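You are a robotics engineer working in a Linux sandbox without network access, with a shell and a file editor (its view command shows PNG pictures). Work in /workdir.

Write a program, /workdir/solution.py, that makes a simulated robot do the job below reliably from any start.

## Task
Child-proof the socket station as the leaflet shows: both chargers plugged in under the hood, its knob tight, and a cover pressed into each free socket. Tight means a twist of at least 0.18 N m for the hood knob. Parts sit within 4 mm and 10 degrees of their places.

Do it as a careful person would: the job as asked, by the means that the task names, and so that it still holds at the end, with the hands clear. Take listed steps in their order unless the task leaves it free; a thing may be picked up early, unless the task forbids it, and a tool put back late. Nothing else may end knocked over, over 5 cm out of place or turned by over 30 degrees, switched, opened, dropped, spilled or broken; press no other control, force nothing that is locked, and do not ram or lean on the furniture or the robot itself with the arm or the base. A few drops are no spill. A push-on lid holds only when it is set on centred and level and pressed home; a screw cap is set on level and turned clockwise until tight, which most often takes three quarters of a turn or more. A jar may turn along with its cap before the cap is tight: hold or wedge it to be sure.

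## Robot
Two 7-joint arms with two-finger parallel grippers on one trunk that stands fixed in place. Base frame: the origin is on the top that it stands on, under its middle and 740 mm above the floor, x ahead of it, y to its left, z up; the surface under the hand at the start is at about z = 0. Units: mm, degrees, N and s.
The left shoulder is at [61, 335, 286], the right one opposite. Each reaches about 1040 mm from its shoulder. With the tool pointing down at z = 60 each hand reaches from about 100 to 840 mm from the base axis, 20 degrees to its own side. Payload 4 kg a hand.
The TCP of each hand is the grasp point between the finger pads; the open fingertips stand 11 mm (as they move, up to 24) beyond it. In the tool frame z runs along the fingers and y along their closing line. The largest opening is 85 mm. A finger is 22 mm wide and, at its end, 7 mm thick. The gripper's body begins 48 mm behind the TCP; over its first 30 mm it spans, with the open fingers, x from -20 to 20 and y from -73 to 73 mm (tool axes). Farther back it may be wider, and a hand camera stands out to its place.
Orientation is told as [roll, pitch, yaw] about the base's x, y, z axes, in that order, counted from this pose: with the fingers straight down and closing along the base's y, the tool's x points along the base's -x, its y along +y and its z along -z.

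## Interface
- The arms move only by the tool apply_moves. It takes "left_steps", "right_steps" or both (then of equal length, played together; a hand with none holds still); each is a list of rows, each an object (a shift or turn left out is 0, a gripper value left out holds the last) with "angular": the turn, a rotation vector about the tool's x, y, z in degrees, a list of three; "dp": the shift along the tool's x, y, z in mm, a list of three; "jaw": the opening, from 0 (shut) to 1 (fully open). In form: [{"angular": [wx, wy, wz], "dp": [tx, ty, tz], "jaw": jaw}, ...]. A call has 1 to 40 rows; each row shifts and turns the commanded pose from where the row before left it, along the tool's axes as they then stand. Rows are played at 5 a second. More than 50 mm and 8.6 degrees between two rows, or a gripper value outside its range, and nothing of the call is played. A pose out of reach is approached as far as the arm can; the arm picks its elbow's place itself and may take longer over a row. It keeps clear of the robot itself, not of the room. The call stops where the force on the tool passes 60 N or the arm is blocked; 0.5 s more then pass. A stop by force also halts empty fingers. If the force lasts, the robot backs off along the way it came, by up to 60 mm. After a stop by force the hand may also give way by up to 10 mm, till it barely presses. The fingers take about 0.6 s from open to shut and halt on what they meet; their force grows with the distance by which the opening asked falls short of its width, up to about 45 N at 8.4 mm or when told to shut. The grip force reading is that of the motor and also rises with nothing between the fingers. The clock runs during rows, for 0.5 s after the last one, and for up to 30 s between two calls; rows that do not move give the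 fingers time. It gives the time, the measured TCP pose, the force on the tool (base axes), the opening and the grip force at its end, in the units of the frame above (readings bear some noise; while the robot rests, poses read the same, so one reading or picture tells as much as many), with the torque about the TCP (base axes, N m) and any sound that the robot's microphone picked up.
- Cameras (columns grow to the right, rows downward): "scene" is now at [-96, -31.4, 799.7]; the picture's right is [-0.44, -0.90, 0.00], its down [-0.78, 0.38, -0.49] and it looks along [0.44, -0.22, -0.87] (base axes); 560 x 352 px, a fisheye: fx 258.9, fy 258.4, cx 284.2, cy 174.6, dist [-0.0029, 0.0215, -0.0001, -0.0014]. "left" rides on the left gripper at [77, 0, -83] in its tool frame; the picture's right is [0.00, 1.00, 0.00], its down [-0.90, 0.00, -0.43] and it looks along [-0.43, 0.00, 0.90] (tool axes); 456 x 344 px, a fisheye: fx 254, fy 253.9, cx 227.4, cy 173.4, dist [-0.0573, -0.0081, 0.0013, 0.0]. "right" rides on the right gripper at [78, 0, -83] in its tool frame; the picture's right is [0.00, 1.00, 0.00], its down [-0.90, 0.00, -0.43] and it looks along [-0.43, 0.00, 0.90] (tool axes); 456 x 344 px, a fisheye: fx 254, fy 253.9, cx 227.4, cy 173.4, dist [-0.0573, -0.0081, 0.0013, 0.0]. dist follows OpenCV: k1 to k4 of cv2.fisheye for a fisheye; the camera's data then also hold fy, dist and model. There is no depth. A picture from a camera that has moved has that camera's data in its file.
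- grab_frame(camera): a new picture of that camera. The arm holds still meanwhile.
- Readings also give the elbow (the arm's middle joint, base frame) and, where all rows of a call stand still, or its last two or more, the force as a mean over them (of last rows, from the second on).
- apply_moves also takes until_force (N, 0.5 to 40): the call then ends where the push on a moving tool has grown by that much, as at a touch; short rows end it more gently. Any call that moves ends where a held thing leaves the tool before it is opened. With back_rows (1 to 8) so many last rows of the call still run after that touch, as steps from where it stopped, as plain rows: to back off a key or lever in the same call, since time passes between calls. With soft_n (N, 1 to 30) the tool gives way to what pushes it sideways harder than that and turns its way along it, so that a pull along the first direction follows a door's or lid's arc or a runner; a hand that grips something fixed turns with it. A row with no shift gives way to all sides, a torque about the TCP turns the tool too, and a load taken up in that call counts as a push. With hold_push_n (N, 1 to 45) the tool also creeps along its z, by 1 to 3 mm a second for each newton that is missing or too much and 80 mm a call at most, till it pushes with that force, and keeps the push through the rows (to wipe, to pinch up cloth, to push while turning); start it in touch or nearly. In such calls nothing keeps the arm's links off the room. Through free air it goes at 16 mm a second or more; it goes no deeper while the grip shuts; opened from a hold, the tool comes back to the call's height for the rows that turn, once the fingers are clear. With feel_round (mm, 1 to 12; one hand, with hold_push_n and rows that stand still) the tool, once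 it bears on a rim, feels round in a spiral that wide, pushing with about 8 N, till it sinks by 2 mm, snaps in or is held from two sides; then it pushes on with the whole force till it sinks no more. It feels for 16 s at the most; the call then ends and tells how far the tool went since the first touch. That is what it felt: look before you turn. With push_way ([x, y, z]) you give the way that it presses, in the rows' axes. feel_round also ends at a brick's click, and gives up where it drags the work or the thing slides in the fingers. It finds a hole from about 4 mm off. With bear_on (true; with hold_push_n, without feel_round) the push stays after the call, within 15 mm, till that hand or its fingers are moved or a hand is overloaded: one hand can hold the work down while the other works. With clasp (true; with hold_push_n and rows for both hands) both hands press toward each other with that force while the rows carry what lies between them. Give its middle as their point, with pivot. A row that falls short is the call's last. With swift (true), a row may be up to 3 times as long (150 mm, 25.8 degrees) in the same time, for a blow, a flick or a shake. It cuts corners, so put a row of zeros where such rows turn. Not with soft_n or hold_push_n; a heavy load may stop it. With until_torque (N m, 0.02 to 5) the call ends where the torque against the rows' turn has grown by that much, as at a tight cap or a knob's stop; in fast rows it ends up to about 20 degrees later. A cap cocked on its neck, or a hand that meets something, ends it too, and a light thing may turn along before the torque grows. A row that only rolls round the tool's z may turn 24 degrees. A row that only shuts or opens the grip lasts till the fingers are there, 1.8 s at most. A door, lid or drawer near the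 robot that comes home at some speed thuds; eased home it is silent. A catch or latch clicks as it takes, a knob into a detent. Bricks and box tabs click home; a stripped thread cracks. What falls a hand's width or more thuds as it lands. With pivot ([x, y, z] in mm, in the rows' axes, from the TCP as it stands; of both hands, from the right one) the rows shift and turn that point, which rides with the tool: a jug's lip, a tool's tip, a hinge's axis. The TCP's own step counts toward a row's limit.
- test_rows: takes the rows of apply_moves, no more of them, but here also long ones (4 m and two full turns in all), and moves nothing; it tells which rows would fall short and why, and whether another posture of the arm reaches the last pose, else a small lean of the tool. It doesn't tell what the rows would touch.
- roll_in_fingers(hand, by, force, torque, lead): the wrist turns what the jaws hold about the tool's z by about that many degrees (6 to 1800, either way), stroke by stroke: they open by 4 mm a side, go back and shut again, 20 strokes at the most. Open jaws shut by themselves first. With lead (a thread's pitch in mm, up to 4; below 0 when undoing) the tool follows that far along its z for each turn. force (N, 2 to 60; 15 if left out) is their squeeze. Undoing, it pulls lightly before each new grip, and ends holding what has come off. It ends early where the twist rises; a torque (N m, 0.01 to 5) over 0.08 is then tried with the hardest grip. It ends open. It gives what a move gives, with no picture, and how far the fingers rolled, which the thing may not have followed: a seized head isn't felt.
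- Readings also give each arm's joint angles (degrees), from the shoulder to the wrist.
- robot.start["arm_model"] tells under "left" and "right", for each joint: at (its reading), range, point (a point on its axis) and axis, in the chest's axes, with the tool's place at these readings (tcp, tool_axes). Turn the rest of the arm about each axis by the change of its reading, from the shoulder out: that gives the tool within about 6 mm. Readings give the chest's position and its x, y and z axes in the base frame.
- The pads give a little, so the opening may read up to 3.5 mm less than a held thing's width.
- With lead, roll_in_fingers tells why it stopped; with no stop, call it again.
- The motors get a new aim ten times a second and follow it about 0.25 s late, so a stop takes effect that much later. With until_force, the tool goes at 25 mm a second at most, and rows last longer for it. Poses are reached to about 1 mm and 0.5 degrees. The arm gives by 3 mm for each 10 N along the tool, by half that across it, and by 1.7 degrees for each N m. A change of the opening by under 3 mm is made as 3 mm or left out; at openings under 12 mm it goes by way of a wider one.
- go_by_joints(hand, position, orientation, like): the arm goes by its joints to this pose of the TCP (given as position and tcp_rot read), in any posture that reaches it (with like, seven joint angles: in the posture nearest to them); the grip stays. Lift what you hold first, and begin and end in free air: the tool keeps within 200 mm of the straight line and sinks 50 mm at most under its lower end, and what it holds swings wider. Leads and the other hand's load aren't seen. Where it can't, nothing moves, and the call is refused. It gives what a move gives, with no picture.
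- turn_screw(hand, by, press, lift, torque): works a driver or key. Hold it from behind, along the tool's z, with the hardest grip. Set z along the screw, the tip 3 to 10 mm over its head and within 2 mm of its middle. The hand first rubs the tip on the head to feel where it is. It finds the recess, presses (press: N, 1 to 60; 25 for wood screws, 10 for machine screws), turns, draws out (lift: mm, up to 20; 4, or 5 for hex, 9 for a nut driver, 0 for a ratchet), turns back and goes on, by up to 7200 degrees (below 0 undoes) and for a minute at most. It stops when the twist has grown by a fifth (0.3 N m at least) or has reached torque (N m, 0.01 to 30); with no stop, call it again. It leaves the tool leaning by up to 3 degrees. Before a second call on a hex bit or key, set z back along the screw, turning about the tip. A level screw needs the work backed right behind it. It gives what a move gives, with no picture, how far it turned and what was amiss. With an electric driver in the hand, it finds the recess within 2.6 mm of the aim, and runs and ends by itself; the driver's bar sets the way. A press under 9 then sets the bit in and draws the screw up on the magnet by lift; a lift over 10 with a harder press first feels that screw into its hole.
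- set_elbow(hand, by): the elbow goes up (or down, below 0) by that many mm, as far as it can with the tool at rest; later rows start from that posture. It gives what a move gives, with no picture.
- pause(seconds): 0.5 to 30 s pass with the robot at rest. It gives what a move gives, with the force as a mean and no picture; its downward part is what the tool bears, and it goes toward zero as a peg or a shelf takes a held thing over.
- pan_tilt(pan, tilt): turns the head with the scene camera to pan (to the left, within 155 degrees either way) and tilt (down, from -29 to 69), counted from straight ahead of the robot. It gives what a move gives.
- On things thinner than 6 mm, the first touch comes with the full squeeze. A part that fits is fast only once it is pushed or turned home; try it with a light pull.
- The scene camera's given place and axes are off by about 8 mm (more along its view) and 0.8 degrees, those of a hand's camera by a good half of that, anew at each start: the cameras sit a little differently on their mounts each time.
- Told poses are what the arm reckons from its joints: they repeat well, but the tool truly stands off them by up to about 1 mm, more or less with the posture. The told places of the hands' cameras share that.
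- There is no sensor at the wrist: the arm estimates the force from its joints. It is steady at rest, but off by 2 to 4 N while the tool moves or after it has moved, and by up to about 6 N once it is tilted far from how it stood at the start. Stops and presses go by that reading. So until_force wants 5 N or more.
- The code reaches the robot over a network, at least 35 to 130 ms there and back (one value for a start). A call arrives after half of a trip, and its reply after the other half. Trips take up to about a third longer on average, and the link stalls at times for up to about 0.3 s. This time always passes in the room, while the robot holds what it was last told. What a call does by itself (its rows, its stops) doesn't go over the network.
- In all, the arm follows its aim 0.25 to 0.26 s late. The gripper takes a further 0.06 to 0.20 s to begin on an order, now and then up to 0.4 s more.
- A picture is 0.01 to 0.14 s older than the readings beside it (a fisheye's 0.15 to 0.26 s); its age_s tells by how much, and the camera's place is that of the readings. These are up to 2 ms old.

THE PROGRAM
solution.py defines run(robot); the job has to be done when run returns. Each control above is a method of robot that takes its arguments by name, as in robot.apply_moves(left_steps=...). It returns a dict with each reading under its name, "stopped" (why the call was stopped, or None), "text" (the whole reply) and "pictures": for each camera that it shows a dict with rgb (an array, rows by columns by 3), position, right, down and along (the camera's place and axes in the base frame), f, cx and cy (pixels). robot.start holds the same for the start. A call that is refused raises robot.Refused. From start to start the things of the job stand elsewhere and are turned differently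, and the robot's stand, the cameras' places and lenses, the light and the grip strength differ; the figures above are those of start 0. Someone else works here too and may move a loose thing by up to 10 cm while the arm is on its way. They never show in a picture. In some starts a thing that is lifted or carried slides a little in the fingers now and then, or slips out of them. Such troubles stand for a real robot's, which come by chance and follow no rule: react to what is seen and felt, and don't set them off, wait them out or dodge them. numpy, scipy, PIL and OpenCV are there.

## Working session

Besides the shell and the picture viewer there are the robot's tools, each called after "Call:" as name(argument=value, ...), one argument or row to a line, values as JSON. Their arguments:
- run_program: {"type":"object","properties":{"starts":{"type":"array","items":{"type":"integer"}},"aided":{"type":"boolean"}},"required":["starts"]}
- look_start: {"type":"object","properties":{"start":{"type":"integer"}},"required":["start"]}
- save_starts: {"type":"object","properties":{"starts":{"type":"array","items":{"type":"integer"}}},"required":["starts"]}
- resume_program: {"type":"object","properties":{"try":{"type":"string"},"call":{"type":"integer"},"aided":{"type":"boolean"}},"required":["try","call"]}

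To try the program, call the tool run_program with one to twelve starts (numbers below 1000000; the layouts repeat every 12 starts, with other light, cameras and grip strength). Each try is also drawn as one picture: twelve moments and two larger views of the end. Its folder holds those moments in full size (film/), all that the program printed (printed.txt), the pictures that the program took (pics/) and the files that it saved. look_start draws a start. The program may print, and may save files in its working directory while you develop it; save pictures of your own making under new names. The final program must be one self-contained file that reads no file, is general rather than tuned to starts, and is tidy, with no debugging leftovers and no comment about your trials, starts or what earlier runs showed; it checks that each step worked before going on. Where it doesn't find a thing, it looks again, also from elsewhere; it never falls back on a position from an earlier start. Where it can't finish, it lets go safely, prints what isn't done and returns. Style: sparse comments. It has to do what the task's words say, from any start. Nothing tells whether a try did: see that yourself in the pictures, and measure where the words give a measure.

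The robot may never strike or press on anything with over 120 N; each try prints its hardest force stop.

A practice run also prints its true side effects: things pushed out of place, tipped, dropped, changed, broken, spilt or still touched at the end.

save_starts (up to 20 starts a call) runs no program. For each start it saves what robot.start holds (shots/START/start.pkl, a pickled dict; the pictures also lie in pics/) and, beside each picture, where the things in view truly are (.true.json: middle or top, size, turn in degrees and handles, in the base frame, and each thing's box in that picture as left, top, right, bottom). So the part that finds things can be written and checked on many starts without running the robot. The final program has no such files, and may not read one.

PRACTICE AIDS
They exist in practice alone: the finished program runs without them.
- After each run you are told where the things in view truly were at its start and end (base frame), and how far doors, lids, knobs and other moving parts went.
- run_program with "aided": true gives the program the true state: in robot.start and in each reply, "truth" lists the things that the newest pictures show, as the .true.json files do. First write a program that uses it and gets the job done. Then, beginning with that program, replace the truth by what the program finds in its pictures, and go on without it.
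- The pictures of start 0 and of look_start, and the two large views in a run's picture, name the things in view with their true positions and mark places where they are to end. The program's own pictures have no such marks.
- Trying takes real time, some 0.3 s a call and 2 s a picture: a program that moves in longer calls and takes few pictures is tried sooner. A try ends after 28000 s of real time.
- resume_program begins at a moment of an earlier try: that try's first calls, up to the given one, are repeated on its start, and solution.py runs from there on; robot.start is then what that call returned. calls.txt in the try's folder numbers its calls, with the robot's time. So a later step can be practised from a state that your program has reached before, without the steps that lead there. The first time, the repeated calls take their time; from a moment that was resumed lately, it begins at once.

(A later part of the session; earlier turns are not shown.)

```bash
cd /workdir && ls && cat build.sh && wc -l src/* && cat src/a_geo.py src/b_view.py
```

```text
build.sh
dev
pics
runs
shots
solution.py
src
start0
#!/bin/sh
cd /workdir
if [ "$1" = final ]; then cat src/[a-y]_*.py | grep -v '  #D$' > solution.py; else cat src/*.py > solution.py; fi
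python3 -c "import ast;ast.parse(open('/workdir/solution.py').read())"
  140 src/a_geo.py
  194 src/b_view.py
  108 src/c_find.py
  160 src/d_arm.py
  299 src/e_job.py
  250 src/f_work.py
   69 src/z_debug.py
 1220 total
"""Child-proofs the socket station in the leaflet's order: chargers, covers, hood, knob."""
import itertools
from dataclasses import dataclass

import cv2
import numpy as np
from scipy.optimize import least_squares, linear_sum_assignment
from scipy.spatial.transform import Rotation

# Lengths are in mm and angles in degrees. A pose is a 4x4 matrix in the base frame.
DOWN = np.diag([-1.0, 1.0, -1.0, 1.0])
FACE = 34.0
SLOT = 6.35
STUD_TOP = 62.0
EDGE_BLUR = 0.6
HAND_CAMERA = np.array([77.0, 0.0, -83.0])


def pose(p=(0, 0, 0), yaw=0.0, pitch=0.0, roll=0.0):
    T = np.eye(4)
    T[:3, :3] = Rotation.from_euler("xyz", [roll, pitch, yaw], degrees=True).as_matrix()
    T[:3, 3] = p
    return T


def twist(x):
    T = np.eye(4)
    T[:3, :3] = Rotation.from_rotvec(x[3:], degrees=True).as_matrix()
    T[:3, 3] = x[:3]
    return T


def inv(T):
    return np.linalg.inv(T)


def apply(T, points):
    return np.asarray(points, float) @ np.swapaxes(T[..., :3, :3], -1, -2) + T[..., None, :3, 3]


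def shifted(T, shift):
    T = T.copy()
    T[..., :3, 3] += shift
    return T


def raised(T, height):
    return shifted(T, [0, 0, height])


def yaw_of(T):
    return np.degrees(np.arctan2(T[1, 0], T[0, 0]))


def turn_between(A, B):
    return Rotation.from_matrix(A[:3, :3].T @ B[:3, :3]).as_rotvec(degrees=True)


def apart(A, B):
    return np.linalg.norm(A[:2, 3] - B[:2, 3])


def wrap(angle, period=360):
    return (angle + period / 2) % period - period / 2


def norm(v):
    return np.linalg.norm(v, axis=-1)


@dataclass(frozen=True, eq=False)
class Shape:
    """A rounded box with its origin in the middle of its foot. Blades are spaced along its x.
    `profile` lists (height, inset) where its edges are bevelled."""
    name: str
    size: tuple
    corner: float = 0.0
    profile: tuple = ()
    blades: float = 0.0

    @property
    def round(self):
        return self.corner == self.size[0] / 2

    @property
    def middle(self):
        return np.array([0, 0, self.size[2] / 2])

    def ring(self, z, inset=0.0):
        radius = max(self.corner - inset, 0)
        a = np.radians(np.linspace(0, 90, 10 if self.round else 4))
        quarter = np.array(self.size[:2]) / 2 - inset - radius + radius * np.c_[np.cos(a), np.sin(a)]
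        xy = np.vstack([quarter * s for s in ((1, 1), (-1, 1), (-1, -1), (1, -1))])
        return np.c_[xy, np.full(len(xy), z)]

    def corners(self):
        return np.vstack([self.ring(*level) for level in self.profile or ((0,), (self.size[2],))])

    def blade_tips(self):
        return np.array([[x, y, -self.blades] for x in (-7.1, 7.1) for y in (-3.1, 3.1)])

    def distance(self, local):
        q = np.abs(local - self.middle) - np.array(self.size) / 2
        flat = q[..., :2] + self.corner
        side = norm(np.maximum(flat, 0)) + np.minimum(flat.max(-1), 0) - self.corner
        q = np.stack([side, q[..., 2]], -1)
        return norm(np.maximum(q, 0)) + np.minimum(q.max(-1), 0)


COVER = Shape("cover", (33, 33, 12), 16.5, ((0, 0), (9.5, 0), (12, 3)), 15)
CHARGER = Shape("charger", (36, 34, 38), 4, ((0, 4), (1.2, 1.2), (4, 0), (34, 0), (36.8, 1.2), (38, 4)), 15)
HOOD = Shape("hood", (112, 54, 50), 3, ((0, 0), (47, 0), (49.1, 0.9), (50, 3)))
KNOB = Shape("knob", (30, 30, 18), 15, ((0, 0), (17, 0), (18, 1)))
RAIL = Shape("rail", (44, 230, 22))
BLOCK = Shape("block", (120, 136, FACE), 6)
POST = Shape("post", (11, 11, STUD_TOP), 5.5)
LEAFLET = Shape("leaflet", (10, 430, 300))
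COLUMN = Shape("column", (130, 130, 900), 65)
TABLE = Shape("table", (4000, 4000, 100))


@dataclass(eq=False)
class Thing:
    shape: Shape
    T: np.ndarray

    @property
    def centre(self):
        return apply(self.T, self.shape.middle)[0]

    def distance(self, points):
        return self.shape.distance((points - self.T[:3, 3]) @ self.T[:3, :3])


class Trouble(Exception):
    """A step did not work; it can be tried again after a new look."""


class Blocked(Trouble):
    """The arm cannot take that pose."""


class View:
    """A fisheye picture with its camera's pose. A hand's camera is tied to the `tool` pose as it
    reads, and `mount` corrects how it sits there."""

    def __init__(self, picture, tool=None, mount=np.eye(4)):
        self.rgb = picture["rgb"].astype(np.float32)
        self.grey = self.rgb.mean(2)
        self.lab = cv2.cvtColor(cv2.GaussianBlur(self.rgb, (0, 0), 0.8) / 255, cv2.COLOR_RGB2Lab)
        u, _, vt = np.linalg.svd(np.array([picture[k] for k in ("right", "down", "along")], float).T)
        self.told = pose(picture["position"] if tool is None else apply(tool, HAND_CAMERA)[0])
        self.told[:3, :3] = u @ vt
        self.focal = np.array([picture["f"], picture["fy"]])
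        self.centre = np.array([picture["cx"], picture["cy"]])
        self.dist = np.r_[picture["dist"][::-1], 1]
        self.correct(mount)

    def correct(self, mount):
        T = self.told @ mount
        self.eye, self.axes = T[:3, 3], T[:3, :3]
        return self

    def project(self, points):
        q = (np.asarray(points, float) - self.eye) @ self.axes
        r = norm(q[..., :2]) + 1e-9
        t = np.arctan2(r, q[..., 2])
        return q[..., :2] * (t * np.polyval(self.dist, t * t) / r)[..., None] * self.focal + self.centre

    def ray(self, pixels):
        m = (np.asarray(pixels, float) - self.centre) / self.focal
        t = d = norm(m) + 1e-9
        for _ in range(12):
            t = d / np.polyval(self.dist, t * t)
        return np.concatenate([m * (np.sin(t) / d)[..., None], np.cos(t)[..., None]], -1) @ self.axes.T

    def at(self, pixels, z):
        ray = self.ray(pixels)
        return self.eye + ray * ((z - self.eye[2]) / np.minimum(ray[..., 2], -0.02))[..., None]

    def inside(self, pixels, margin=3):
        return ((pixels > margin) & (pixels < np.array(self.rgb.shape[1::-1]) - 1 - margin)).all(-1)

    def sample(self, image, pixels):
        pixels = pixels.astype(np.float32)
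        return cv2.remap(image, pixels[..., 0], pixels[..., 1], cv2.INTER_LINEAR)

    def flat(self, image, T, half, step):
        """The image as it lies on the xy plane of T, with each cell's place."""
        x, y = grid(half, step)
        places = apply(T, np.stack([x, y, 0 * x], -1))
        return self.sample(image, self.project(places)), places

    def likeness(self, shape):
        """How much each pixel has the shape's colour; over 1 counts as a match."""
        light, a, b = np.moveaxis(self.lab, -1, 0)
        if shape is COVER:
            return (a - 0.6 * np.maximum(b, 0)) / 9.5
        if shape is HOOD:
            return np.minimum(-a - 0.4 * b, -2 * a) / 9
        if shape is KNOB:
            return np.minimum(b / (light + 16) / 0.42, (b - 1.5 * a) / 12)
        if shape is RAIL:
            warmth = np.clip(4 * (a + b), 0, 255).astype(np.uint8)
            return (warmth - cv2.medianBlur(warmth, 161).astype(np.float32)) / 32
        return (cv2.GaussianBlur(b, (0, 0), 5) - b) / 6


def grid(half, step):
    return np.meshgrid(*[np.arange(-round(h / step), round(h / step) + 1) * step for h in half], indexing="ij")


def patch(x, y, centre, half):
    return ((abs(x - centre[0]) <= half[0]) & (abs(y - centre[1]) <= half[1])).astype(np.float32)


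def correlate(flat, template, faint):
    """Normalised correlation, in which contrast fainter than `faint` counts for little."""
    template = (template - template.mean()).astype(np.float32)
    even = np.full_like(template, 1 / template.size)
    flat = flat - flat.mean()
    spread = cv2.matchTemplate(flat * flat, even, cv2.TM_CCORR) - cv2.matchTemplate(flat, even, cv2.TM_CCORR) ** 2
    scale = template.std() * template.size * np.sqrt(np.maximum(spread, 0) + faint ** 2)
    return cv2.matchTemplate(flat, template, cv2.TM_CCORR) / scale


def match(view, image, T, reach, template, step, faint, yaws=(0,), count=1, spacing=0):
    """The best places and turns of a flat template round T, as (score, pose)."""
    edge = np.array(template.shape) // 2
    hits = []
    for yaw in yaws:
        turned = T @ pose(yaw=yaw)
        flat, places = view.flat(image, turned, reach + edge * step, step)
        score = correlate(flat, template, faint)
        places = places[edge[0]:, edge[1]:][:score.shape[0], :score.shape[1]]
        for _ in range(count):
            i, k = np.unravel_index(score.argmax(), score.shape)
            found = turned.copy()
            found[:3, 3] = places[i, k]
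            if 0 < i < score.shape[0] - 1 and 0 < k < score.shape[1] - 1:
                found = found @ pose([step * summit(*score[i - 1:i + 2, k]), step * summit(*score[i, k - 1:k + 2]), 0])
                hits.append((score[i, k], found))
            score[norm(places - places[i, k]) <= spacing] = -1
    best = []
    for score, found in sorted(hits, key=lambda hit: -hit[0]):
        if len(best) < count and all(apart(found, other) > spacing for _, other in best):
            best.append((score, found))
    return best


def summit(before, peak, after):
    return np.clip((after - before) / (2 * (2 * peak - before - after) + 1e-9), -0.5, 0.5)


def outline(view, shape, T):
    """Points on the shape's silhouette in its own frame, their pixels and the outward normals."""
    corners = shape.corners()
    rays = apply(T, corners) - view.eye
    axis = rays.mean(0)
    plane = rays @ np.linalg.svd(axis[None])[2][1:].T / (rays @ axis)[:, None] * norm(axis) ** 2
    hull = corners[cv2.convexHull(plane.astype(np.float32), returnPoints=False)[:, 0]]
    hull = np.vstack([hull, hull[:1]])
    run = np.r_[0, np.cumsum(norm(np.diff(view.project(apply(T, hull)), axis=0)))]
    stops = np.linspace(0, run[-1], int(np.clip(run[-1] / 2, 24, 200)), endpoint=False)
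    points = np.stack([np.interp(stops, run, hull[:, i]) for i in range(3)], -1)
    pixels = view.project(apply(T, points))
    along = np.roll(pixels, -1, 0) - np.roll(pixels, 1, 0)
    normals = along[:, ::-1] * [1, -1] / (norm(along)[:, None] + 1e-9)
    return points, pixels, normals * np.sign((normals * (pixels - pixels.mean(0))).sum())


def edge_offsets(view, image, pixels, normals, reach):
    """How far along each normal the strongest edge lies, and its strength."""
    steps = np.arange(-reach - 1.5, reach + 1.6, 0.5)
    profile = view.sample(image, pixels[:, None] + steps[None, :, None] * normals[:, None])
    change = profile[:, :-4] - profile[:, 4:]
    change = norm(change) if change.ndim == 3 else change
    peak = (change[:, 1:-1] >= change[:, :-2]) & (change[:, 1:-1] > change[:, 2:])
    merit = peak * change[:, 1:-1] * (1 - 0.5 * (steps[3:-3] / reach) ** 2)
    best, rows = merit.argmax(1) + 1, np.arange(len(pixels))
    offsets = steps[best + 2] + 0.5 * summit(change[rows, best - 1], change[rows, best], change[rows, best + 1])
    return offsets, np.where((merit.max(1) > 0) & view.inside(pixels), change[rows, best], 0)


def find_port(view, T, reach, yaws=(0,)):
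    """The blue port on the top of a charger at about T, as the charger's pose."""
    x, y = grid((8, 5), 0.5)
    template = cv2.GaussianBlur(patch(x, y, (0, 0), (5.5, 1.3)), (0, 0), 1.5)
    top = pose([0, 0, CHARGER.size[2]])
    hits = match(view, -view.lab[..., 2], T @ top, reach, template, 0.5, 0.7, yaws)
    return hits[0][1] @ inv(top) if hits and hits[0][0] > 0.7 else None


def port_marks(view, T, reach):
    found, top = find_port(view, T, reach), [0, 0, CHARGER.size[2]]
    if found is None:
        return []
    normals = np.tile(np.eye(2), (20, 1))
    return [(view, np.tile(top, (40, 1)), view.project(apply(found, top)), normals, np.ones(40, bool), 0)]


def fit(views, shape, T, slack, reaches=(8, 5, 3, 2, 2), axes=None):
    """Moves T till the silhouette lies on the pictures' edges. `slack` is the doubt in the three
    shifts and three turns about the shape's middle, along `axes`. Gives the pose and the share
    of the outline that lies on an edge."""
    about = np.eye(4) if axes is None else axes.copy()
    about[:3, 3] = apply(T, shape.middle)[0]
    slack, back = np.array(slack, float), inv(about)
    x, now = np.zeros(7), T
    for reach in reaches:
        seen = []
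        for view in views:
            points, pixels, normals = outline(view, shape, now)
            if reach > 2 and shape is not CHARGER:
                image, least = np.clip(view.likeness(shape), 0, 1.6), 0.25
            else:
                image, least = view.rgb, 10
            offsets, strength = edge_offsets(view, image, pixels, normals, reach)
            seen.append((view, points, pixels + offsets[:, None] * normals, normals, strength > least, EDGE_BLUR))
            if shape is CHARGER:
                seen += port_marks(view, now, reach + 2)

        def misses(x):
            moved = about @ twist(x[:6] * slack) @ back @ T
            return np.concatenate([((v.project(apply(moved, p)) - goal) * n).sum(1)[ok] + blur * x[6]
                                   for v, p, goal, n, ok, blur in seen])

        for scale in (reach / 2, reach / 3, reach / 4):
            r = misses(x)
            J = np.stack([(misses(x + 1e-3 * e) - r) * 1e3 for e in np.eye(7)], 1)
            weighted = J.T / (1 + (r / scale) ** 2) / 4
            x = x - np.linalg.solve(weighted @ J + np.eye(7), weighted @ r + x)
        now = about @ twist(x[:6] * slack) @ back @ T
    return now, (abs(misses(x)) < 1).sum() / sum(len(s[1]) for s in seen)
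```

```bash
cd /workdir && cat src/c_find.py src/d_arm.py
```

```text
def find_blocks(view):
    """The two white socket blocks, the left one first, as poses of their faces."""
    x, y = grid((76, 84), 4)
    template = cv2.GaussianBlur(patch(x, y, (0, 0), (60, 68)), (0, 0), 1)
    hits = match(view, view.rgb.min(2), pose([300, 0, FACE]), np.array([260, 420]), template, 4, 10,
                 range(-40, 41, 10), count=2, spacing=120)
    if len(hits) < 2 or hits[1][0] < 0.6:
        return None
    return sorted((T for _, T in hits), key=lambda T: -T[1, 3])


def find_leaflet(view, blocks):
    """The leaflet, from the foot of its sheet behind the blocks."""
    x, y = grid((32, 232), 4)
    template = patch(x, y, (32, 0), (32, 210))
    red, green, _ = np.moveaxis(cv2.GaussianBlur(view.rgb, (0, 0), 1) + 8, -1, 0)
    paper = np.log(green) + 4 * np.clip(np.log(green / red), -0.2, 0.05)
    behind = np.mean([T[:3, 3] for T in blocks], 0) + [230, 0, -FACE]
    hits = match(view, paper, pose(behind), np.array([140, 260]), template, 4, 0.05, range(-30, 31, 3))
    return Thing(LEAFLET, hits[0][1] @ pose(pitch=27)) if hits and hits[0][0] > 0.5 else None


def find_rail(view, rider):
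    """The rail under a part that seems to stand at pose `rider`."""
    x, y = grid((32, 125), 1.5)
    template = patch(x, y, (0, 0), (22, 115)) - patch(x, y, (0, 0), (8, 105))
    image = np.clip(view.likeness(RAIL), 0, 2) * (view.likeness(COVER) < 1)
    hits = match(view, image, rider, np.array([4.5, 105]), template, 1.5, 0.3, range(0, 180, 4))
    if hits:
        hits = match(view, image, hits[0][1], 6, template, 1.5, 0.3, np.arange(-4, 4.1, 0.5))
    print("   rail", hits and (round(hits[0][0], 2), hits[0][1][:2, 3], round(yaw_of(hits[0][1]), 1)))  #D
    return raised(hits[0][1], -RAIL.size[2]) if hits and hits[0][0] > 0.3 else None


def find_blobs(view, shape, z):
    """Rough poses of all patches with the shape's colour and size, for a foot at height z."""
    mask = (view.likeness(shape) > 1).astype(np.uint8)
    height = z + shape.size[2] * (1 if shape is CHARGER else 0.6)
    full = 45 if shape is CHARGER else shape.size[0] * shape.size[1]
    found = []
    for contour in cv2.findContours(mask, cv2.RETR_EXTERNAL, cv2.CHAIN_APPROX_NONE)[0]:
        places = view.at(contour[:, 0], height)[:, :2].astype(np.float32)
        if len(places) > 7 and 0.25 * full < cv2.contourArea(cv2.convexHull(places)) < 3 * full:
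            centre, sides, angle = cv2.minAreaRect(places)
            found.append(pose([*centre, z], angle + 90 * (sides[0] < sides[1])))
    return found


def socket_spots(pitch):
    return [(x, y * pitch) for x in (30, -30) for y in (1, -1)]


def find_face(view, near):
    """A block's face by its pattern of plates, as (score, pose, half the pitch of its columns)."""
    x, y = grid((54, 60), 1)
    hits = []
    for pitch in (30, 34):
        template = np.zeros(x.shape, np.float32)
        for sx, sy in socket_spots(pitch):
            template -= patch(x, y, (sx, sy), (20, 20))
            template -= 4 * sum(patch(x, y, (sx + d, sy), (1.2, 3.75)) for d in (SLOT, -SLOT))
        found = match(view, view.grey, near, 30, cv2.GaussianBlur(template, (0, 0), 1.2), 1, 3, range(-12, 13, 2))
        hits += [(*hit, pitch) for hit in found]
    return max(hits, key=lambda hit: hit[0], default=(0, near, 0))


def find_slots(view, face, pitch, reach=2.5):
    """The open slots of a block, as (point on its face, pixel)."""
    x, y = grid((4, 6.4), 0.4)
    template = -cv2.GaussianBlur(patch(x, y, (0, 0), (1.1, 3.75)), (0, 0), 1.8)
    seen = []
    for (sx, sy), d in itertools.product(socket_spots(pitch), (SLOT, -SLOT)):
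        point = [sx + d, sy, 0]
        for score, T in match(view, view.grey, face @ pose(point), reach, template, 0.4, 4):
            if score > 0.8 and view.inside(view.project(T[:3, 3]), 12):
                seen.append((point, view.project(T[:3, 3])))
    return seen


def solve_mount(sightings, face):
    """The camera's mounting error and the block's pose, from slots seen from several sides."""
    def unpack(x):
        return twist(x[:6]), face @ pose([x[6], x[7], 0], x[8])

    def misses(x):
        mount, block = unpack(x)
        return np.concatenate([view.correct(mount).project(apply(block, point))[0] - pixel
                               for view, point, pixel in sightings] + [x[:3] / 30, x[3:6] / 3])

    result = least_squares(misses, np.zeros(9), loss="soft_l1", f_scale=0.3)
    return (*unpack(result.x), np.median(abs(result.fun)))


def refine_face(view, face, pitch, free=False):
    """The block's pose as this picture shows it, and how many slots told so."""
    seen = find_slots(view, face, pitch)
    if len(seen) < 2:
        return face, 0
    points, pixels = map(np.array, zip(*seen))

    def misses(x):
        moved = face @ pose([x[0], x[1], 0], x[2])
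        return np.r_[(view.project(apply(moved, points)) - pixels).ravel(), x[:2] / 4, x[2] * (0.1 if free else 2)]

    x = least_squares(misses, np.zeros(3), loss="soft_l1", f_scale=0.4).x
    return face @ pose([x[0], x[1], 0], x[2]), len(seen)


def fingertip(opening):
    """How far the fingertips stand beyond the TCP."""
    return np.interp(opening, [0, 20, 33, 44, 54, 70, 85], [23.8, 24.3, 23.1, 22.1, 20.2, 16.1, 11.1])


def hand_spheres(opening):
    """The hand as spheres (x, y, z, radius) in the tool frame."""
    tip, half = fingertip(opening), opening / 2
    balls = []
    for side in (1, -1):
        balls += [(x, side * (half + 3.5), tip - back, 3.5) for x in (-7.5, 0, 7.5) for back in (3.5, 14, 25)]
        balls += [(0, side * (half + 10), tip - 42, 12), (0, side * (half + 13), -45, 20),
                  (0, side * 28, -70, 32), (77, side * 28, -92, 22)]
    balls += [(77, 0, -92, 22)] + [(0, 0, z, 48) for z in (-120, -170, -220, -270, -310)]
    return np.array(balls, float)


def beyond(value, limit, scale):
    return (np.maximum(value - limit, 0) / scale) ** 2


class Arm:
    """One arm: its geometry, and moves that keep track of the commanded pose."""

    def __init__(self, robot, name):
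        self.robot, self.name, self.reply = robot, name, robot.start
        model = robot.start["arm_model"][name]
        points = np.array(model["point"]) @ np.array(robot.start["chest axes"]) + robot.start["chest position"]
        self.shoulder = np.r_[points[0, :2], points[1, 2]]
        self.links = norm(np.diff(np.array(model["point"][1::2] + [model["tcp"]]), axis=0))
        self.sense = np.sign(model["axis"][0][2]) * np.array([1, 0, -1, 0, -1, 0, -1]) + [0, 1, 0, 1, 0, 1, 0]
        self.side = np.sign(self.shoulder[1])
        self.aim = self.measured
        self.mount = np.eye(4)
        self.faces = {}
        self.held = None
        self.parked = False

    def read(self, key):
        return self.reply[f"{self.name}_{key}"]

    @property
    def measured(self):
        return pose(self.read("position"), *self.read("tcp_rot")[::-1]) @ DOWN

    def joints_for(self, T):
        """Joint angles for tool poses with the elbow up; nan where out of reach."""
        upper, fore, hand = self.links
        wrist = T[..., :3, 3] - hand * T[..., :3, 2] - self.shoulder
        with np.errstate(invalid="ignore"):
            bend = np.arccos((norm(wrist) ** 2 - upper ** 2 - fore ** 2) / (2 * upper * fore))
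        swing = np.arctan2(wrist[..., 1], wrist[..., 0])
        lean = np.arctan2(norm(wrist[..., :2]), wrist[..., 2]) - np.arctan2(
            fore * np.sin(bend), upper + fore * np.cos(bend))
        forearm = Rotation.from_euler("ZY", np.stack([swing, np.nan_to_num(lean + bend)], -1)).as_matrix()
        M = np.swapaxes(forearm, -1, -2) @ T[..., :3, :3] * [-1, -1, 1]
        angles = [swing, lean, 0 * swing, bend, np.arctan2(M[..., 1, 2], M[..., 0, 2]),
                  np.arccos(np.clip(M[..., 2, 2], -1, 1)), np.arctan2(M[..., 2, 1], -M[..., 2, 0])]
        return np.degrees(np.stack(angles, -1)) * self.sense

    def pose_for(self, joints):
        q = np.asarray(joints) * self.sense
        T = pose(self.shoulder, q[0], q[1])
        for length, (turn, bend) in zip(self.links, (q[2:4], q[4:6], (q[6] + 180, 0))):
            T = T @ pose([0, 0, length], turn, bend)
        return T

    def strain(self, T):
        """A cost that grows toward the joints' limits and is infinite at them."""
        bend, roll, wrist, spin = np.moveaxis(abs(self.joints_for(T)[..., 3:]), -1, 0)
        cost = (beyond(bend, 130, 6) + beyond(-bend, -40, 10) + beyond(spin, 135, 15) + beyond(roll, 70, 25)
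                + beyond(-wrist, -25, 8) + beyond(wrist, 100, 6))
        fine = (bend > 14) & (bend < 143) & (spin < 165) & (roll < 150) & (wrist > 8) & (wrist < 113)
        return np.where(fine, cost, np.inf)

    def rows(self, T, step):
        shift, turn = T[:3, 3] - self.aim[:3, 3], turn_between(self.aim, T)
        count = int(np.ceil(max(norm(shift) / step, norm(turn) / 6, 1)))
        axes = [(self.aim @ twist(np.r_[0, 0, 0, turn * i / count]))[:3, :3] for i in range(count)]
        return [{"dp": (shift @ R / count).tolist(), "angular": (turn / count).tolist()} for R in axes]

    def play(self, rows, **options):
        self.reply = self.robot.apply_moves(**{f"{self.name}_steps": rows}, **options)
        return self.reply["stopped"]

    def reaches(self, T):
        return "every row" in self.robot.test_rows(**{f"{self.name}_steps": self.rows(T, 40)})["text"]

    def push(self, T, step, **options):
        """A straight move that may meet something. Tells whether it was stopped."""
        stopped = self.play(self.rows(T, step) + [{}], **options)
        self.aim = self.measured if stopped else T
        log(self, "push", T)  #D
        self.check_grip()
        return stopped

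    def slide(self, T, step=25):
        """A straight move through free air."""
        for _ in range(3):
            stopped = self.push(T, step)
            if not stopped and norm(self.measured[:3, 3] - T[:3, 3]) < 2:
                return
            self.aim = self.measured
            if stopped:
                break
        raise Trouble(f"the {self.name} hand did not get where it was sent")

    def swing(self, T):
        """A move by the joints."""
        angles = Rotation.from_matrix((T @ DOWN)[:3, :3]).as_euler("xyz", degrees=True)
        try:
            self.reply = self.robot.go_by_joints(hand=self.name, position=T[:3, 3].tolist(),
                                                 orientation=angles.tolist(), like=self.joints_for(T).tolist())
        except self.robot.Refused as why:
            raise Blocked(str(why)) from why
        arrived = not self.reply["stopped"] and norm(self.measured[:3, 3] - T[:3, 3]) < 5
        self.aim = T if arrived else self.measured
        log(self, "swing", T)  #D
        self.check_grip()
        if not arrived:
            raise Trouble(f"the {self.name} arm was stopped on its way")

    def jaw(self, opening):
        self.play([{"jaw": opening / 85}, {}])
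        log(self, "jaw", self.aim)  #D

    def check_grip(self):
        if self.held and ("left the tool" in self.reply["text"] or self.read("width") < 8):
            name, self.held = self.held.shape.name, None
            raise Trouble(f"the {name} slipped out of the fingers")

    def look(self):
        self.reply = self.robot.pause(seconds=0.5)
        self.check_grip()
        view = View(self.robot.grab_frame(camera=self.name)["pictures"][self.name], self.measured, self.mount)
        log(self, "look", self.aim)  #D
        return view

    def spheres(self, opening=None):
        balls = hand_spheres(self.read("width") if opening is None else opening)
        if self.held:
            shape = self.held.shape
            points = apply(self.held.T, np.vstack([shape.corners()[::3], shape.blade_tips()]))
            balls = np.vstack([balls, np.c_[points, np.zeros(len(points))]])
        return balls

    def route(self, A, B, depth=2):
        """Poses to pass so that moves by the joints stay near the straight line from A to B."""
        middle = self.pose_for((self.joints_for(A) + self.joints_for(B)) / 2)
        stray = (A[:3, 3] + B[:3, 3]) / 2 - middle[:3, 3]
        via = shifted(middle, stray)
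        if depth == 0 or norm(stray * [1, 1, 2]) < 30 or self.strain(via) > 8:
            return [B]
        return self.route(A, via, depth - 1) + self.route(via, B, depth - 1)

    def sweep(self, stops):
        joints = self.joints_for(np.array(stops))
        return np.array([self.pose_for(q) for a, b in zip(joints, joints[1:]) for q in np.linspace(a, b, 20)])
```

```bash
cd /workdir && cat src/e_job.py
```

```text
@dataclass(frozen=True)
class Grip:
    """How a part is taken: the pads' middle line crosses its axis at `level`, and their lowest
    corner stays `gap` over its foot."""
    width: float
    opening: float
    level: float
    gap: float
    turns: tuple


ANY_TURN = tuple(range(0, 360, 15))
GRIPS = {COVER: Grip(33, 45, 6, 1.9, ANY_TURN), CHARGER: Grip(34, 43, 24, 13, (0, 180)),
         HOOD: Grip(54, 70, 39, 30, (0, 180)), KNOB: Grip(30, 44, 10, 4.5, ANY_TURN)}
TILTS = (0, 6, -6, 12, -12, 18, -18, 24, -24)
KNOB_TORQUE = 0.28
PROBES = sorted(itertools.product((0, 1.5, -1.5, 3, -3), (0, 1.3, -1.3), (0, 7, -7, 14, -14)),
                key=lambda p: (p[0] / 1.5) ** 2 + (p[1] / 0.9) ** 2 + (p[2] / 8) ** 2)[:25]


def grips_on(shape):
    """All tool poses for taking a part, in the part's frame, with a cost for their tilt."""
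    grip, poses, costs = GRIPS[shape], [], []
    for turn, tilt in itertools.product(grip.turns, TILTS):
        a, aside = np.radians(tilt), np.clip(tilt / 3, -5, 5) * (shape is COVER)
        reach = (grip.level - grip.gap - 11 * abs(np.sin(a)) + aside * np.sin(a)) / np.cos(a)
        poses.append(pose([0, 0, grip.level], turn, tilt) @ pose([-aside, 0, fingertip(grip.width) - reach]) @ DOWN)
        costs.append((tilt / 8) ** 2)
    return np.array(poses), np.array(costs)


@dataclass(eq=False)
class Seat:
    """Where a part belongs, in the frame of a block's face."""
    shape: Shape
    block: int
    local: np.ndarray
    filled: bool = False


class Station:
    """What is known of the table, and the looking that keeps it up to date."""

    def __init__(self, robot):
        self.robot = robot
        self.arms = [Arm(robot, "left"), Arm(robot, "right")]
        self.fixed = [Thing(TABLE, pose([0, 0, -100])), Thing(COLUMN, pose())]
        self.fixed += [Thing(COLUMN, pose([*arm.shoulder[:2], 0])) for arm in self.arms]
        self.leaflet, self.head_error = None, np.zeros(3)
        self.faces, self.pitches = [], [0, 0]
        self.seats, self.loose, self.rails = [], [], []

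    def place_of(self, seat, arm=None):
        return (arm.faces if arm else self.faces)[seat.block] @ seat.local

    def obstacles(self, skip=None):
        things = self.fixed + self.loose + self.rails + [Thing(BLOCK, raised(T, -FACE)) for T in self.faces]
        things += [Thing(seat.shape, self.place_of(seat)) for seat in self.seats if seat.filled]
        return [thing for thing in things + [self.leaflet] if thing and thing is not skip]

    def gaps(self, poses, balls, skip=None):
        """The gap between the hand at each pose and each obstacle."""
        centres = apply(poses, balls[:, :3])
        return np.stack([(t.distance(centres) - balls[:, 3]).min(-1) for t in self.obstacles(skip)], -1)

    def effort(self, arm, poses, opening, rise=0, skip=None):
        """The cost of working at each pose and coming down to it from `rise` over it."""
        gaps = self.gaps(poses, hand_spheres(opening), skip)
        crowding = np.where(gaps.min(-1) > 0.5, beyond(-gaps, -12, 4).sum(-1), np.inf)
        return np.maximum(arm.strain(poses), arm.strain(raised(poses, rise))) + crowding

    def travel(self, arm, goal):
        self.make_way(arm)
        self.cross(arm, goal)

    def cross(self, arm, goal):
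        """Up as far as is needed, across, and down to the goal."""
        def lifted(T, level):
            options = [raised(T, h) for h in np.arange(max(level - T[2, 3], 0), 0, -20)]
            return next((U for U in options if np.isfinite(arm.strain(U))), T)

        best = None
        for level in (0, 130, 160, 190, 230, 280, 340):
            first, last = lifted(arm.aim, level), lifted(goal, level)
            stops = [first] + arm.route(first, last)
            path = arm.sweep(stops)
            gaps = self.gaps(path, arm.spheres())
            spare = (gaps - np.minimum(np.minimum(gaps[0], gaps[-1]) - 4, 18)).min()
            if best is None or spare > best[0]:
                best = spare, stops
            if spare >= 0:
                break
        spare, stops = best
        if spare < -12:
            raise Blocked("there is no free way")
        if stops[0] is not arm.aim:
            arm.slide(stops[0], 35)
        for T in stops[1:]:
            arm.swing(T)
        if stops[-1] is not goal:
            arm.slide(goal, 35)

    def make_way(self, arm):
        for other in self.arms:
            if other is not arm:
                self.park(other)
        if arm.parked:
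            arm.swing(self.ready(arm))
            arm.parked = False

    @staticmethod
    def ready(arm):
        return pose([290, 30 * arm.side, 300], 120 * arm.side) @ DOWN

    def park(self, arm):
        if arm.parked:
            return
        if arm.aim[2, 3] < 270:
            self.cross(arm, self.ready(arm))
        arm.swing(pose([430, 420 * arm.side, 500], 180) @ DOWN)
        arm.parked = True

    def viewpoints(self, arm, point, distance, pitches=(0, 12, 25)):
        """Tool poses that have the point in the free part of the picture, with their cost."""
        sight = pose([-77, 0, 83], pitch=-20) @ pose([0, 0, -distance])
        poses = np.array([pose(point, yaw, pitch) @ pose(-sight[:3, 3]) @ DOWN
                          for yaw in ANY_TURN for pitch in pitches])
        return poses, self.effort(arm, poses, 85) + self.glare(poses)

    @staticmethod
    def glare(poses):
        """A cost for looking away from the robot, where tops mirror the light."""
        return np.maximum(-poses[..., 0, 0], 0) ** 2

    def look_from(self, arm, poses, costs):
        for i in np.argsort(costs)[:6]:
            if np.isfinite(costs[i]):
                try:
                    self.travel(arm, poses[i])
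                    return arm.look()
                except Blocked:
                    continue
        raise Trouble("no place to look from is in reach")

    def look_at(self, point, distance=260, arms=None, pitches=(12, 25)):
        options = [(arm, *self.viewpoints(arm, point, distance, pitches)) for arm in arms or self.arms]
        arm, poses, costs = min(options, key=lambda o: o[2].min() + 2 * o[0].parked)
        self.make_way(arm)
        if arm.read("width") < 80:
            arm.jaw(85)
        return self.look_from(arm, poses, costs)

    def scene(self, pan=0, tilt=62):
        for arm in sorted(self.arms, key=lambda arm: arm.parked):
            self.park(arm)
        self.robot.pan_tilt(pan=pan, tilt=tilt)
        self.robot.pause(seconds=0.5)
        view = View(self.robot.grab_frame(camera="scene")["pictures"]["scene"])
        view.eye = view.eye + self.head_error
        return view

    def in_area(self, view, T):
        """Whether a find lies between the arms and is no picture on the leaflet."""
        if not (-60 < T[0, 3] < 620 and abs(T[1, 3]) < 550):
            return False
        return not self.leaflet or self.leaflet.distance(np.linspace(view.eye, T[:3, 3], 200)).min() > 8

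    def is_seated(self, shape, view, T):
        ray = apply(T, shape.middle)[0] - view.eye
        return any(norm(np.cross(ray / norm(ray), apply(self.place_of(s), shape.middle)[0] - view.eye)) < 22
                   for s in self.seats if s.filled and s.shape is shape)

    def blobs(self, view, shape):
        found = find_blobs(view, shape, RAIL.size[2] if shape.blades else 0)
        return [T for T in found if self.in_area(view, T) and not self.is_seated(shape, view, T)]

    def find_station(self):
        """Finds the blocks, calibrates both hand cameras on their slots, and lays out the seats."""
        for pan, tilt in ((0, 62), (0, 48), (-20, 55), (20, 55)):
            view = self.scene(pan, tilt)
            rough = find_blocks(view)
            if rough:
                break
        else:
            raise Trouble("the socket station is not in sight")
        self.faces = list(rough)
        self.leaflet = find_leaflet(view, rough)
        self.loose = [Thing(shape, T) for shape in (COVER, HOOD, KNOB) for T in self.blobs(view, shape)]
        self.fixed += [Thing(Shape("unseen", (120, 136, STUD_TOP + 5)), T) for T in rough]
        for arm, block in zip(self.arms, (1, 0)):
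            self.calibrate(arm, block)
            self.measure_block(arm, 1 - block)
        del self.fixed[-2:]
        self.head_error = np.mean([(T - U)[:3, 3] for T, U in zip(self.faces, rough)], 0)
        for thing in self.loose + [self.leaflet] * bool(self.leaflet):
            thing.T = shifted(thing.T, self.head_error)
        self.lay_out_seats()

    def lay_out_seats(self):
        main = int(np.argmax(self.pitches))
        outward = np.sign(apply(inv(self.faces[main]), self.faces[1 - main][:3, 3])[0, 1] * -1)
        post = pose([0, outward * self.pitches[main], 0])
        self.fixed.append(Thing(POST, self.faces[main] @ post))
        for block, pitch in enumerate(self.pitches):
            for x, y in socket_spots(pitch):
                shape = CHARGER if block == main and y * outward > 0 else COVER
                self.seats.append(Seat(shape, block, pose([x, y, 0])))
        self.seats += [Seat(HOOD, main, post), Seat(KNOB, main, raised(post, HOOD.size[2]))]

    def calibrate(self, arm, block):
        poses, costs = self.viewpoints(arm, self.faces[block][:3, 3], 230, (0, 25))
        spins, tilted = arm.joints_for(poses)[:, 6], np.arange(len(poses)) % 2
        sightings, good = [], 0
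        for i, spin in enumerate((-130, -65, 0, 65, 130, 95, 30, -30, -95)):
            view = self.look_from(arm, poses, costs + ((spins - spin) / 10) ** 2 + 50 * (tilted != i % 2))
            score, face, pitch = find_face(view, self.faces[block])
            slots = find_slots(view, face, pitch, 3.5) if score > 0.4 else []
            print("   face", round(score, 2), face[:2, 3], pitch, len(slots))  #D
            if len(slots) >= 5:
                self.faces[block], self.pitches[block], good = face, pitch, good + 1
                sightings += [(view, *slot) for slot in slots]
            if good >= 5:
                mount, face, miss = solve_mount(sightings, self.faces[block])
                print("   mount", desc(mount), desc(face), miss)  #D
                if miss < 0.4:
                    arm.mount = mount
                    arm.faces[block] = self.faces[block] = face
                    return
        raise Trouble(f"the {arm.name} camera could not be checked on the sockets")

    def measure_block(self, arm, block):
        poses, costs = self.viewpoints(arm, self.faces[block][:3, 3], 220)
        for _ in range(4):
            view = self.look_from(arm, poses, costs)
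            costs = costs + 20 * (norm(poses[:, :3, 0] - arm.aim[:3, 0]) < 0.7)
            score, face, pitch = find_face(view, self.faces[block])
            face[:3, :3] = face[:3, :3] if not self.pitches[block] else self.faces[block][:3, :3]
            face, count = refine_face(view, face, pitch, free=not self.pitches[block])
            print("   block", round(score, 2), desc(face), pitch, count)  #D
            if score > 0.4 and count >= 5:
                arm.faces[block] = face
                if not self.pitches[block]:
                    self.faces[block] = face
                return
        raise Trouble("a socket block could not be measured")

    def stand(self, view, shape, T):
        """The exact pose of a part that stands upright at about T, if it does."""
        if shape is CHARGER:
            T = find_port(view, T, 5, range(-20, 21, 5))
            if T is None:
                return None
        T, support = fit([view], shape, T, (8, 8, 0, 0, 0, 0 if shape.round else 6),
                         (3, 2, 2) if shape is CHARGER else (8, 5, 3, 2, 2))
        print("   stand", shape.name, desc(T), round(support, 2), truth_of(shape, T))  #D
        return T if support > (0.4 if shape is CHARGER else 0.55) else None

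    def rail_under(self, view, T):
        rail = find_rail(view, T)
        if rail is not None:
            self.rails = [r for r in self.rails if apart(r.T, rail) > 150] + [Thing(RAIL, rail)]
        return rail

    def take_stock(self, view):
        """Enters every loose part that a hand's picture shows well."""
        rail = None
        for shape in (COVER, CHARGER, HOOD, KNOB):
            for T in self.blobs(view, shape):
                T = self.stand(view, shape, T) if norm(T[:3, 3] - view.eye) < 380 else None
                if T is None:
                    continue
                if shape.blades:
                    if rail is None or Thing(RAIL, rail).distance(T[:3, 3]) > 5:
                        rail = self.rail_under(view, T)
                    if rail is None:
                        continue
                    if shape.round:
                        T = pose(T[:3, 3], yaw_of(rail))
                self.loose = [t for t in self.loose if t.shape is not shape or shape.blades and apart(t.T, T) > 30]
                self.loose.append(Thing(shape, T))

    def survey(self, shape):
        """Looks the table over anew for the parts of this shape."""
        view = self.scene()
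        hints = [Thing(s, T) for s in (COVER, HOOD, KNOB) for T in self.blobs(view, s)]
        self.loose = [t for t in self.loose if t.shape is CHARGER and shape is not CHARGER] + hints
        spots = [t.centre for t in hints if t.shape is (COVER if shape.blades else shape)]
        while spots:
            group = [p for p in spots if norm(p - spots[0]) < 190]
            spots = [p for p in spots if norm(p - spots[0]) >= 190]
            self.take_stock(self.look_at(np.mean(group, 0)))
        wanted = sum(seat.shape is shape and not seat.filled for seat in self.seats)
        for y, x in itertools.product((250, -350, -50), (330, 170)):
            if sum(t.shape is shape for t in self.loose) >= wanted:
                break
            self.take_stock(self.look_at([x, y, 20], 300))
        print("   loose", [(t.shape.name, t.T[:2, 3].round().tolist()) for t in self.loose])  #D
```

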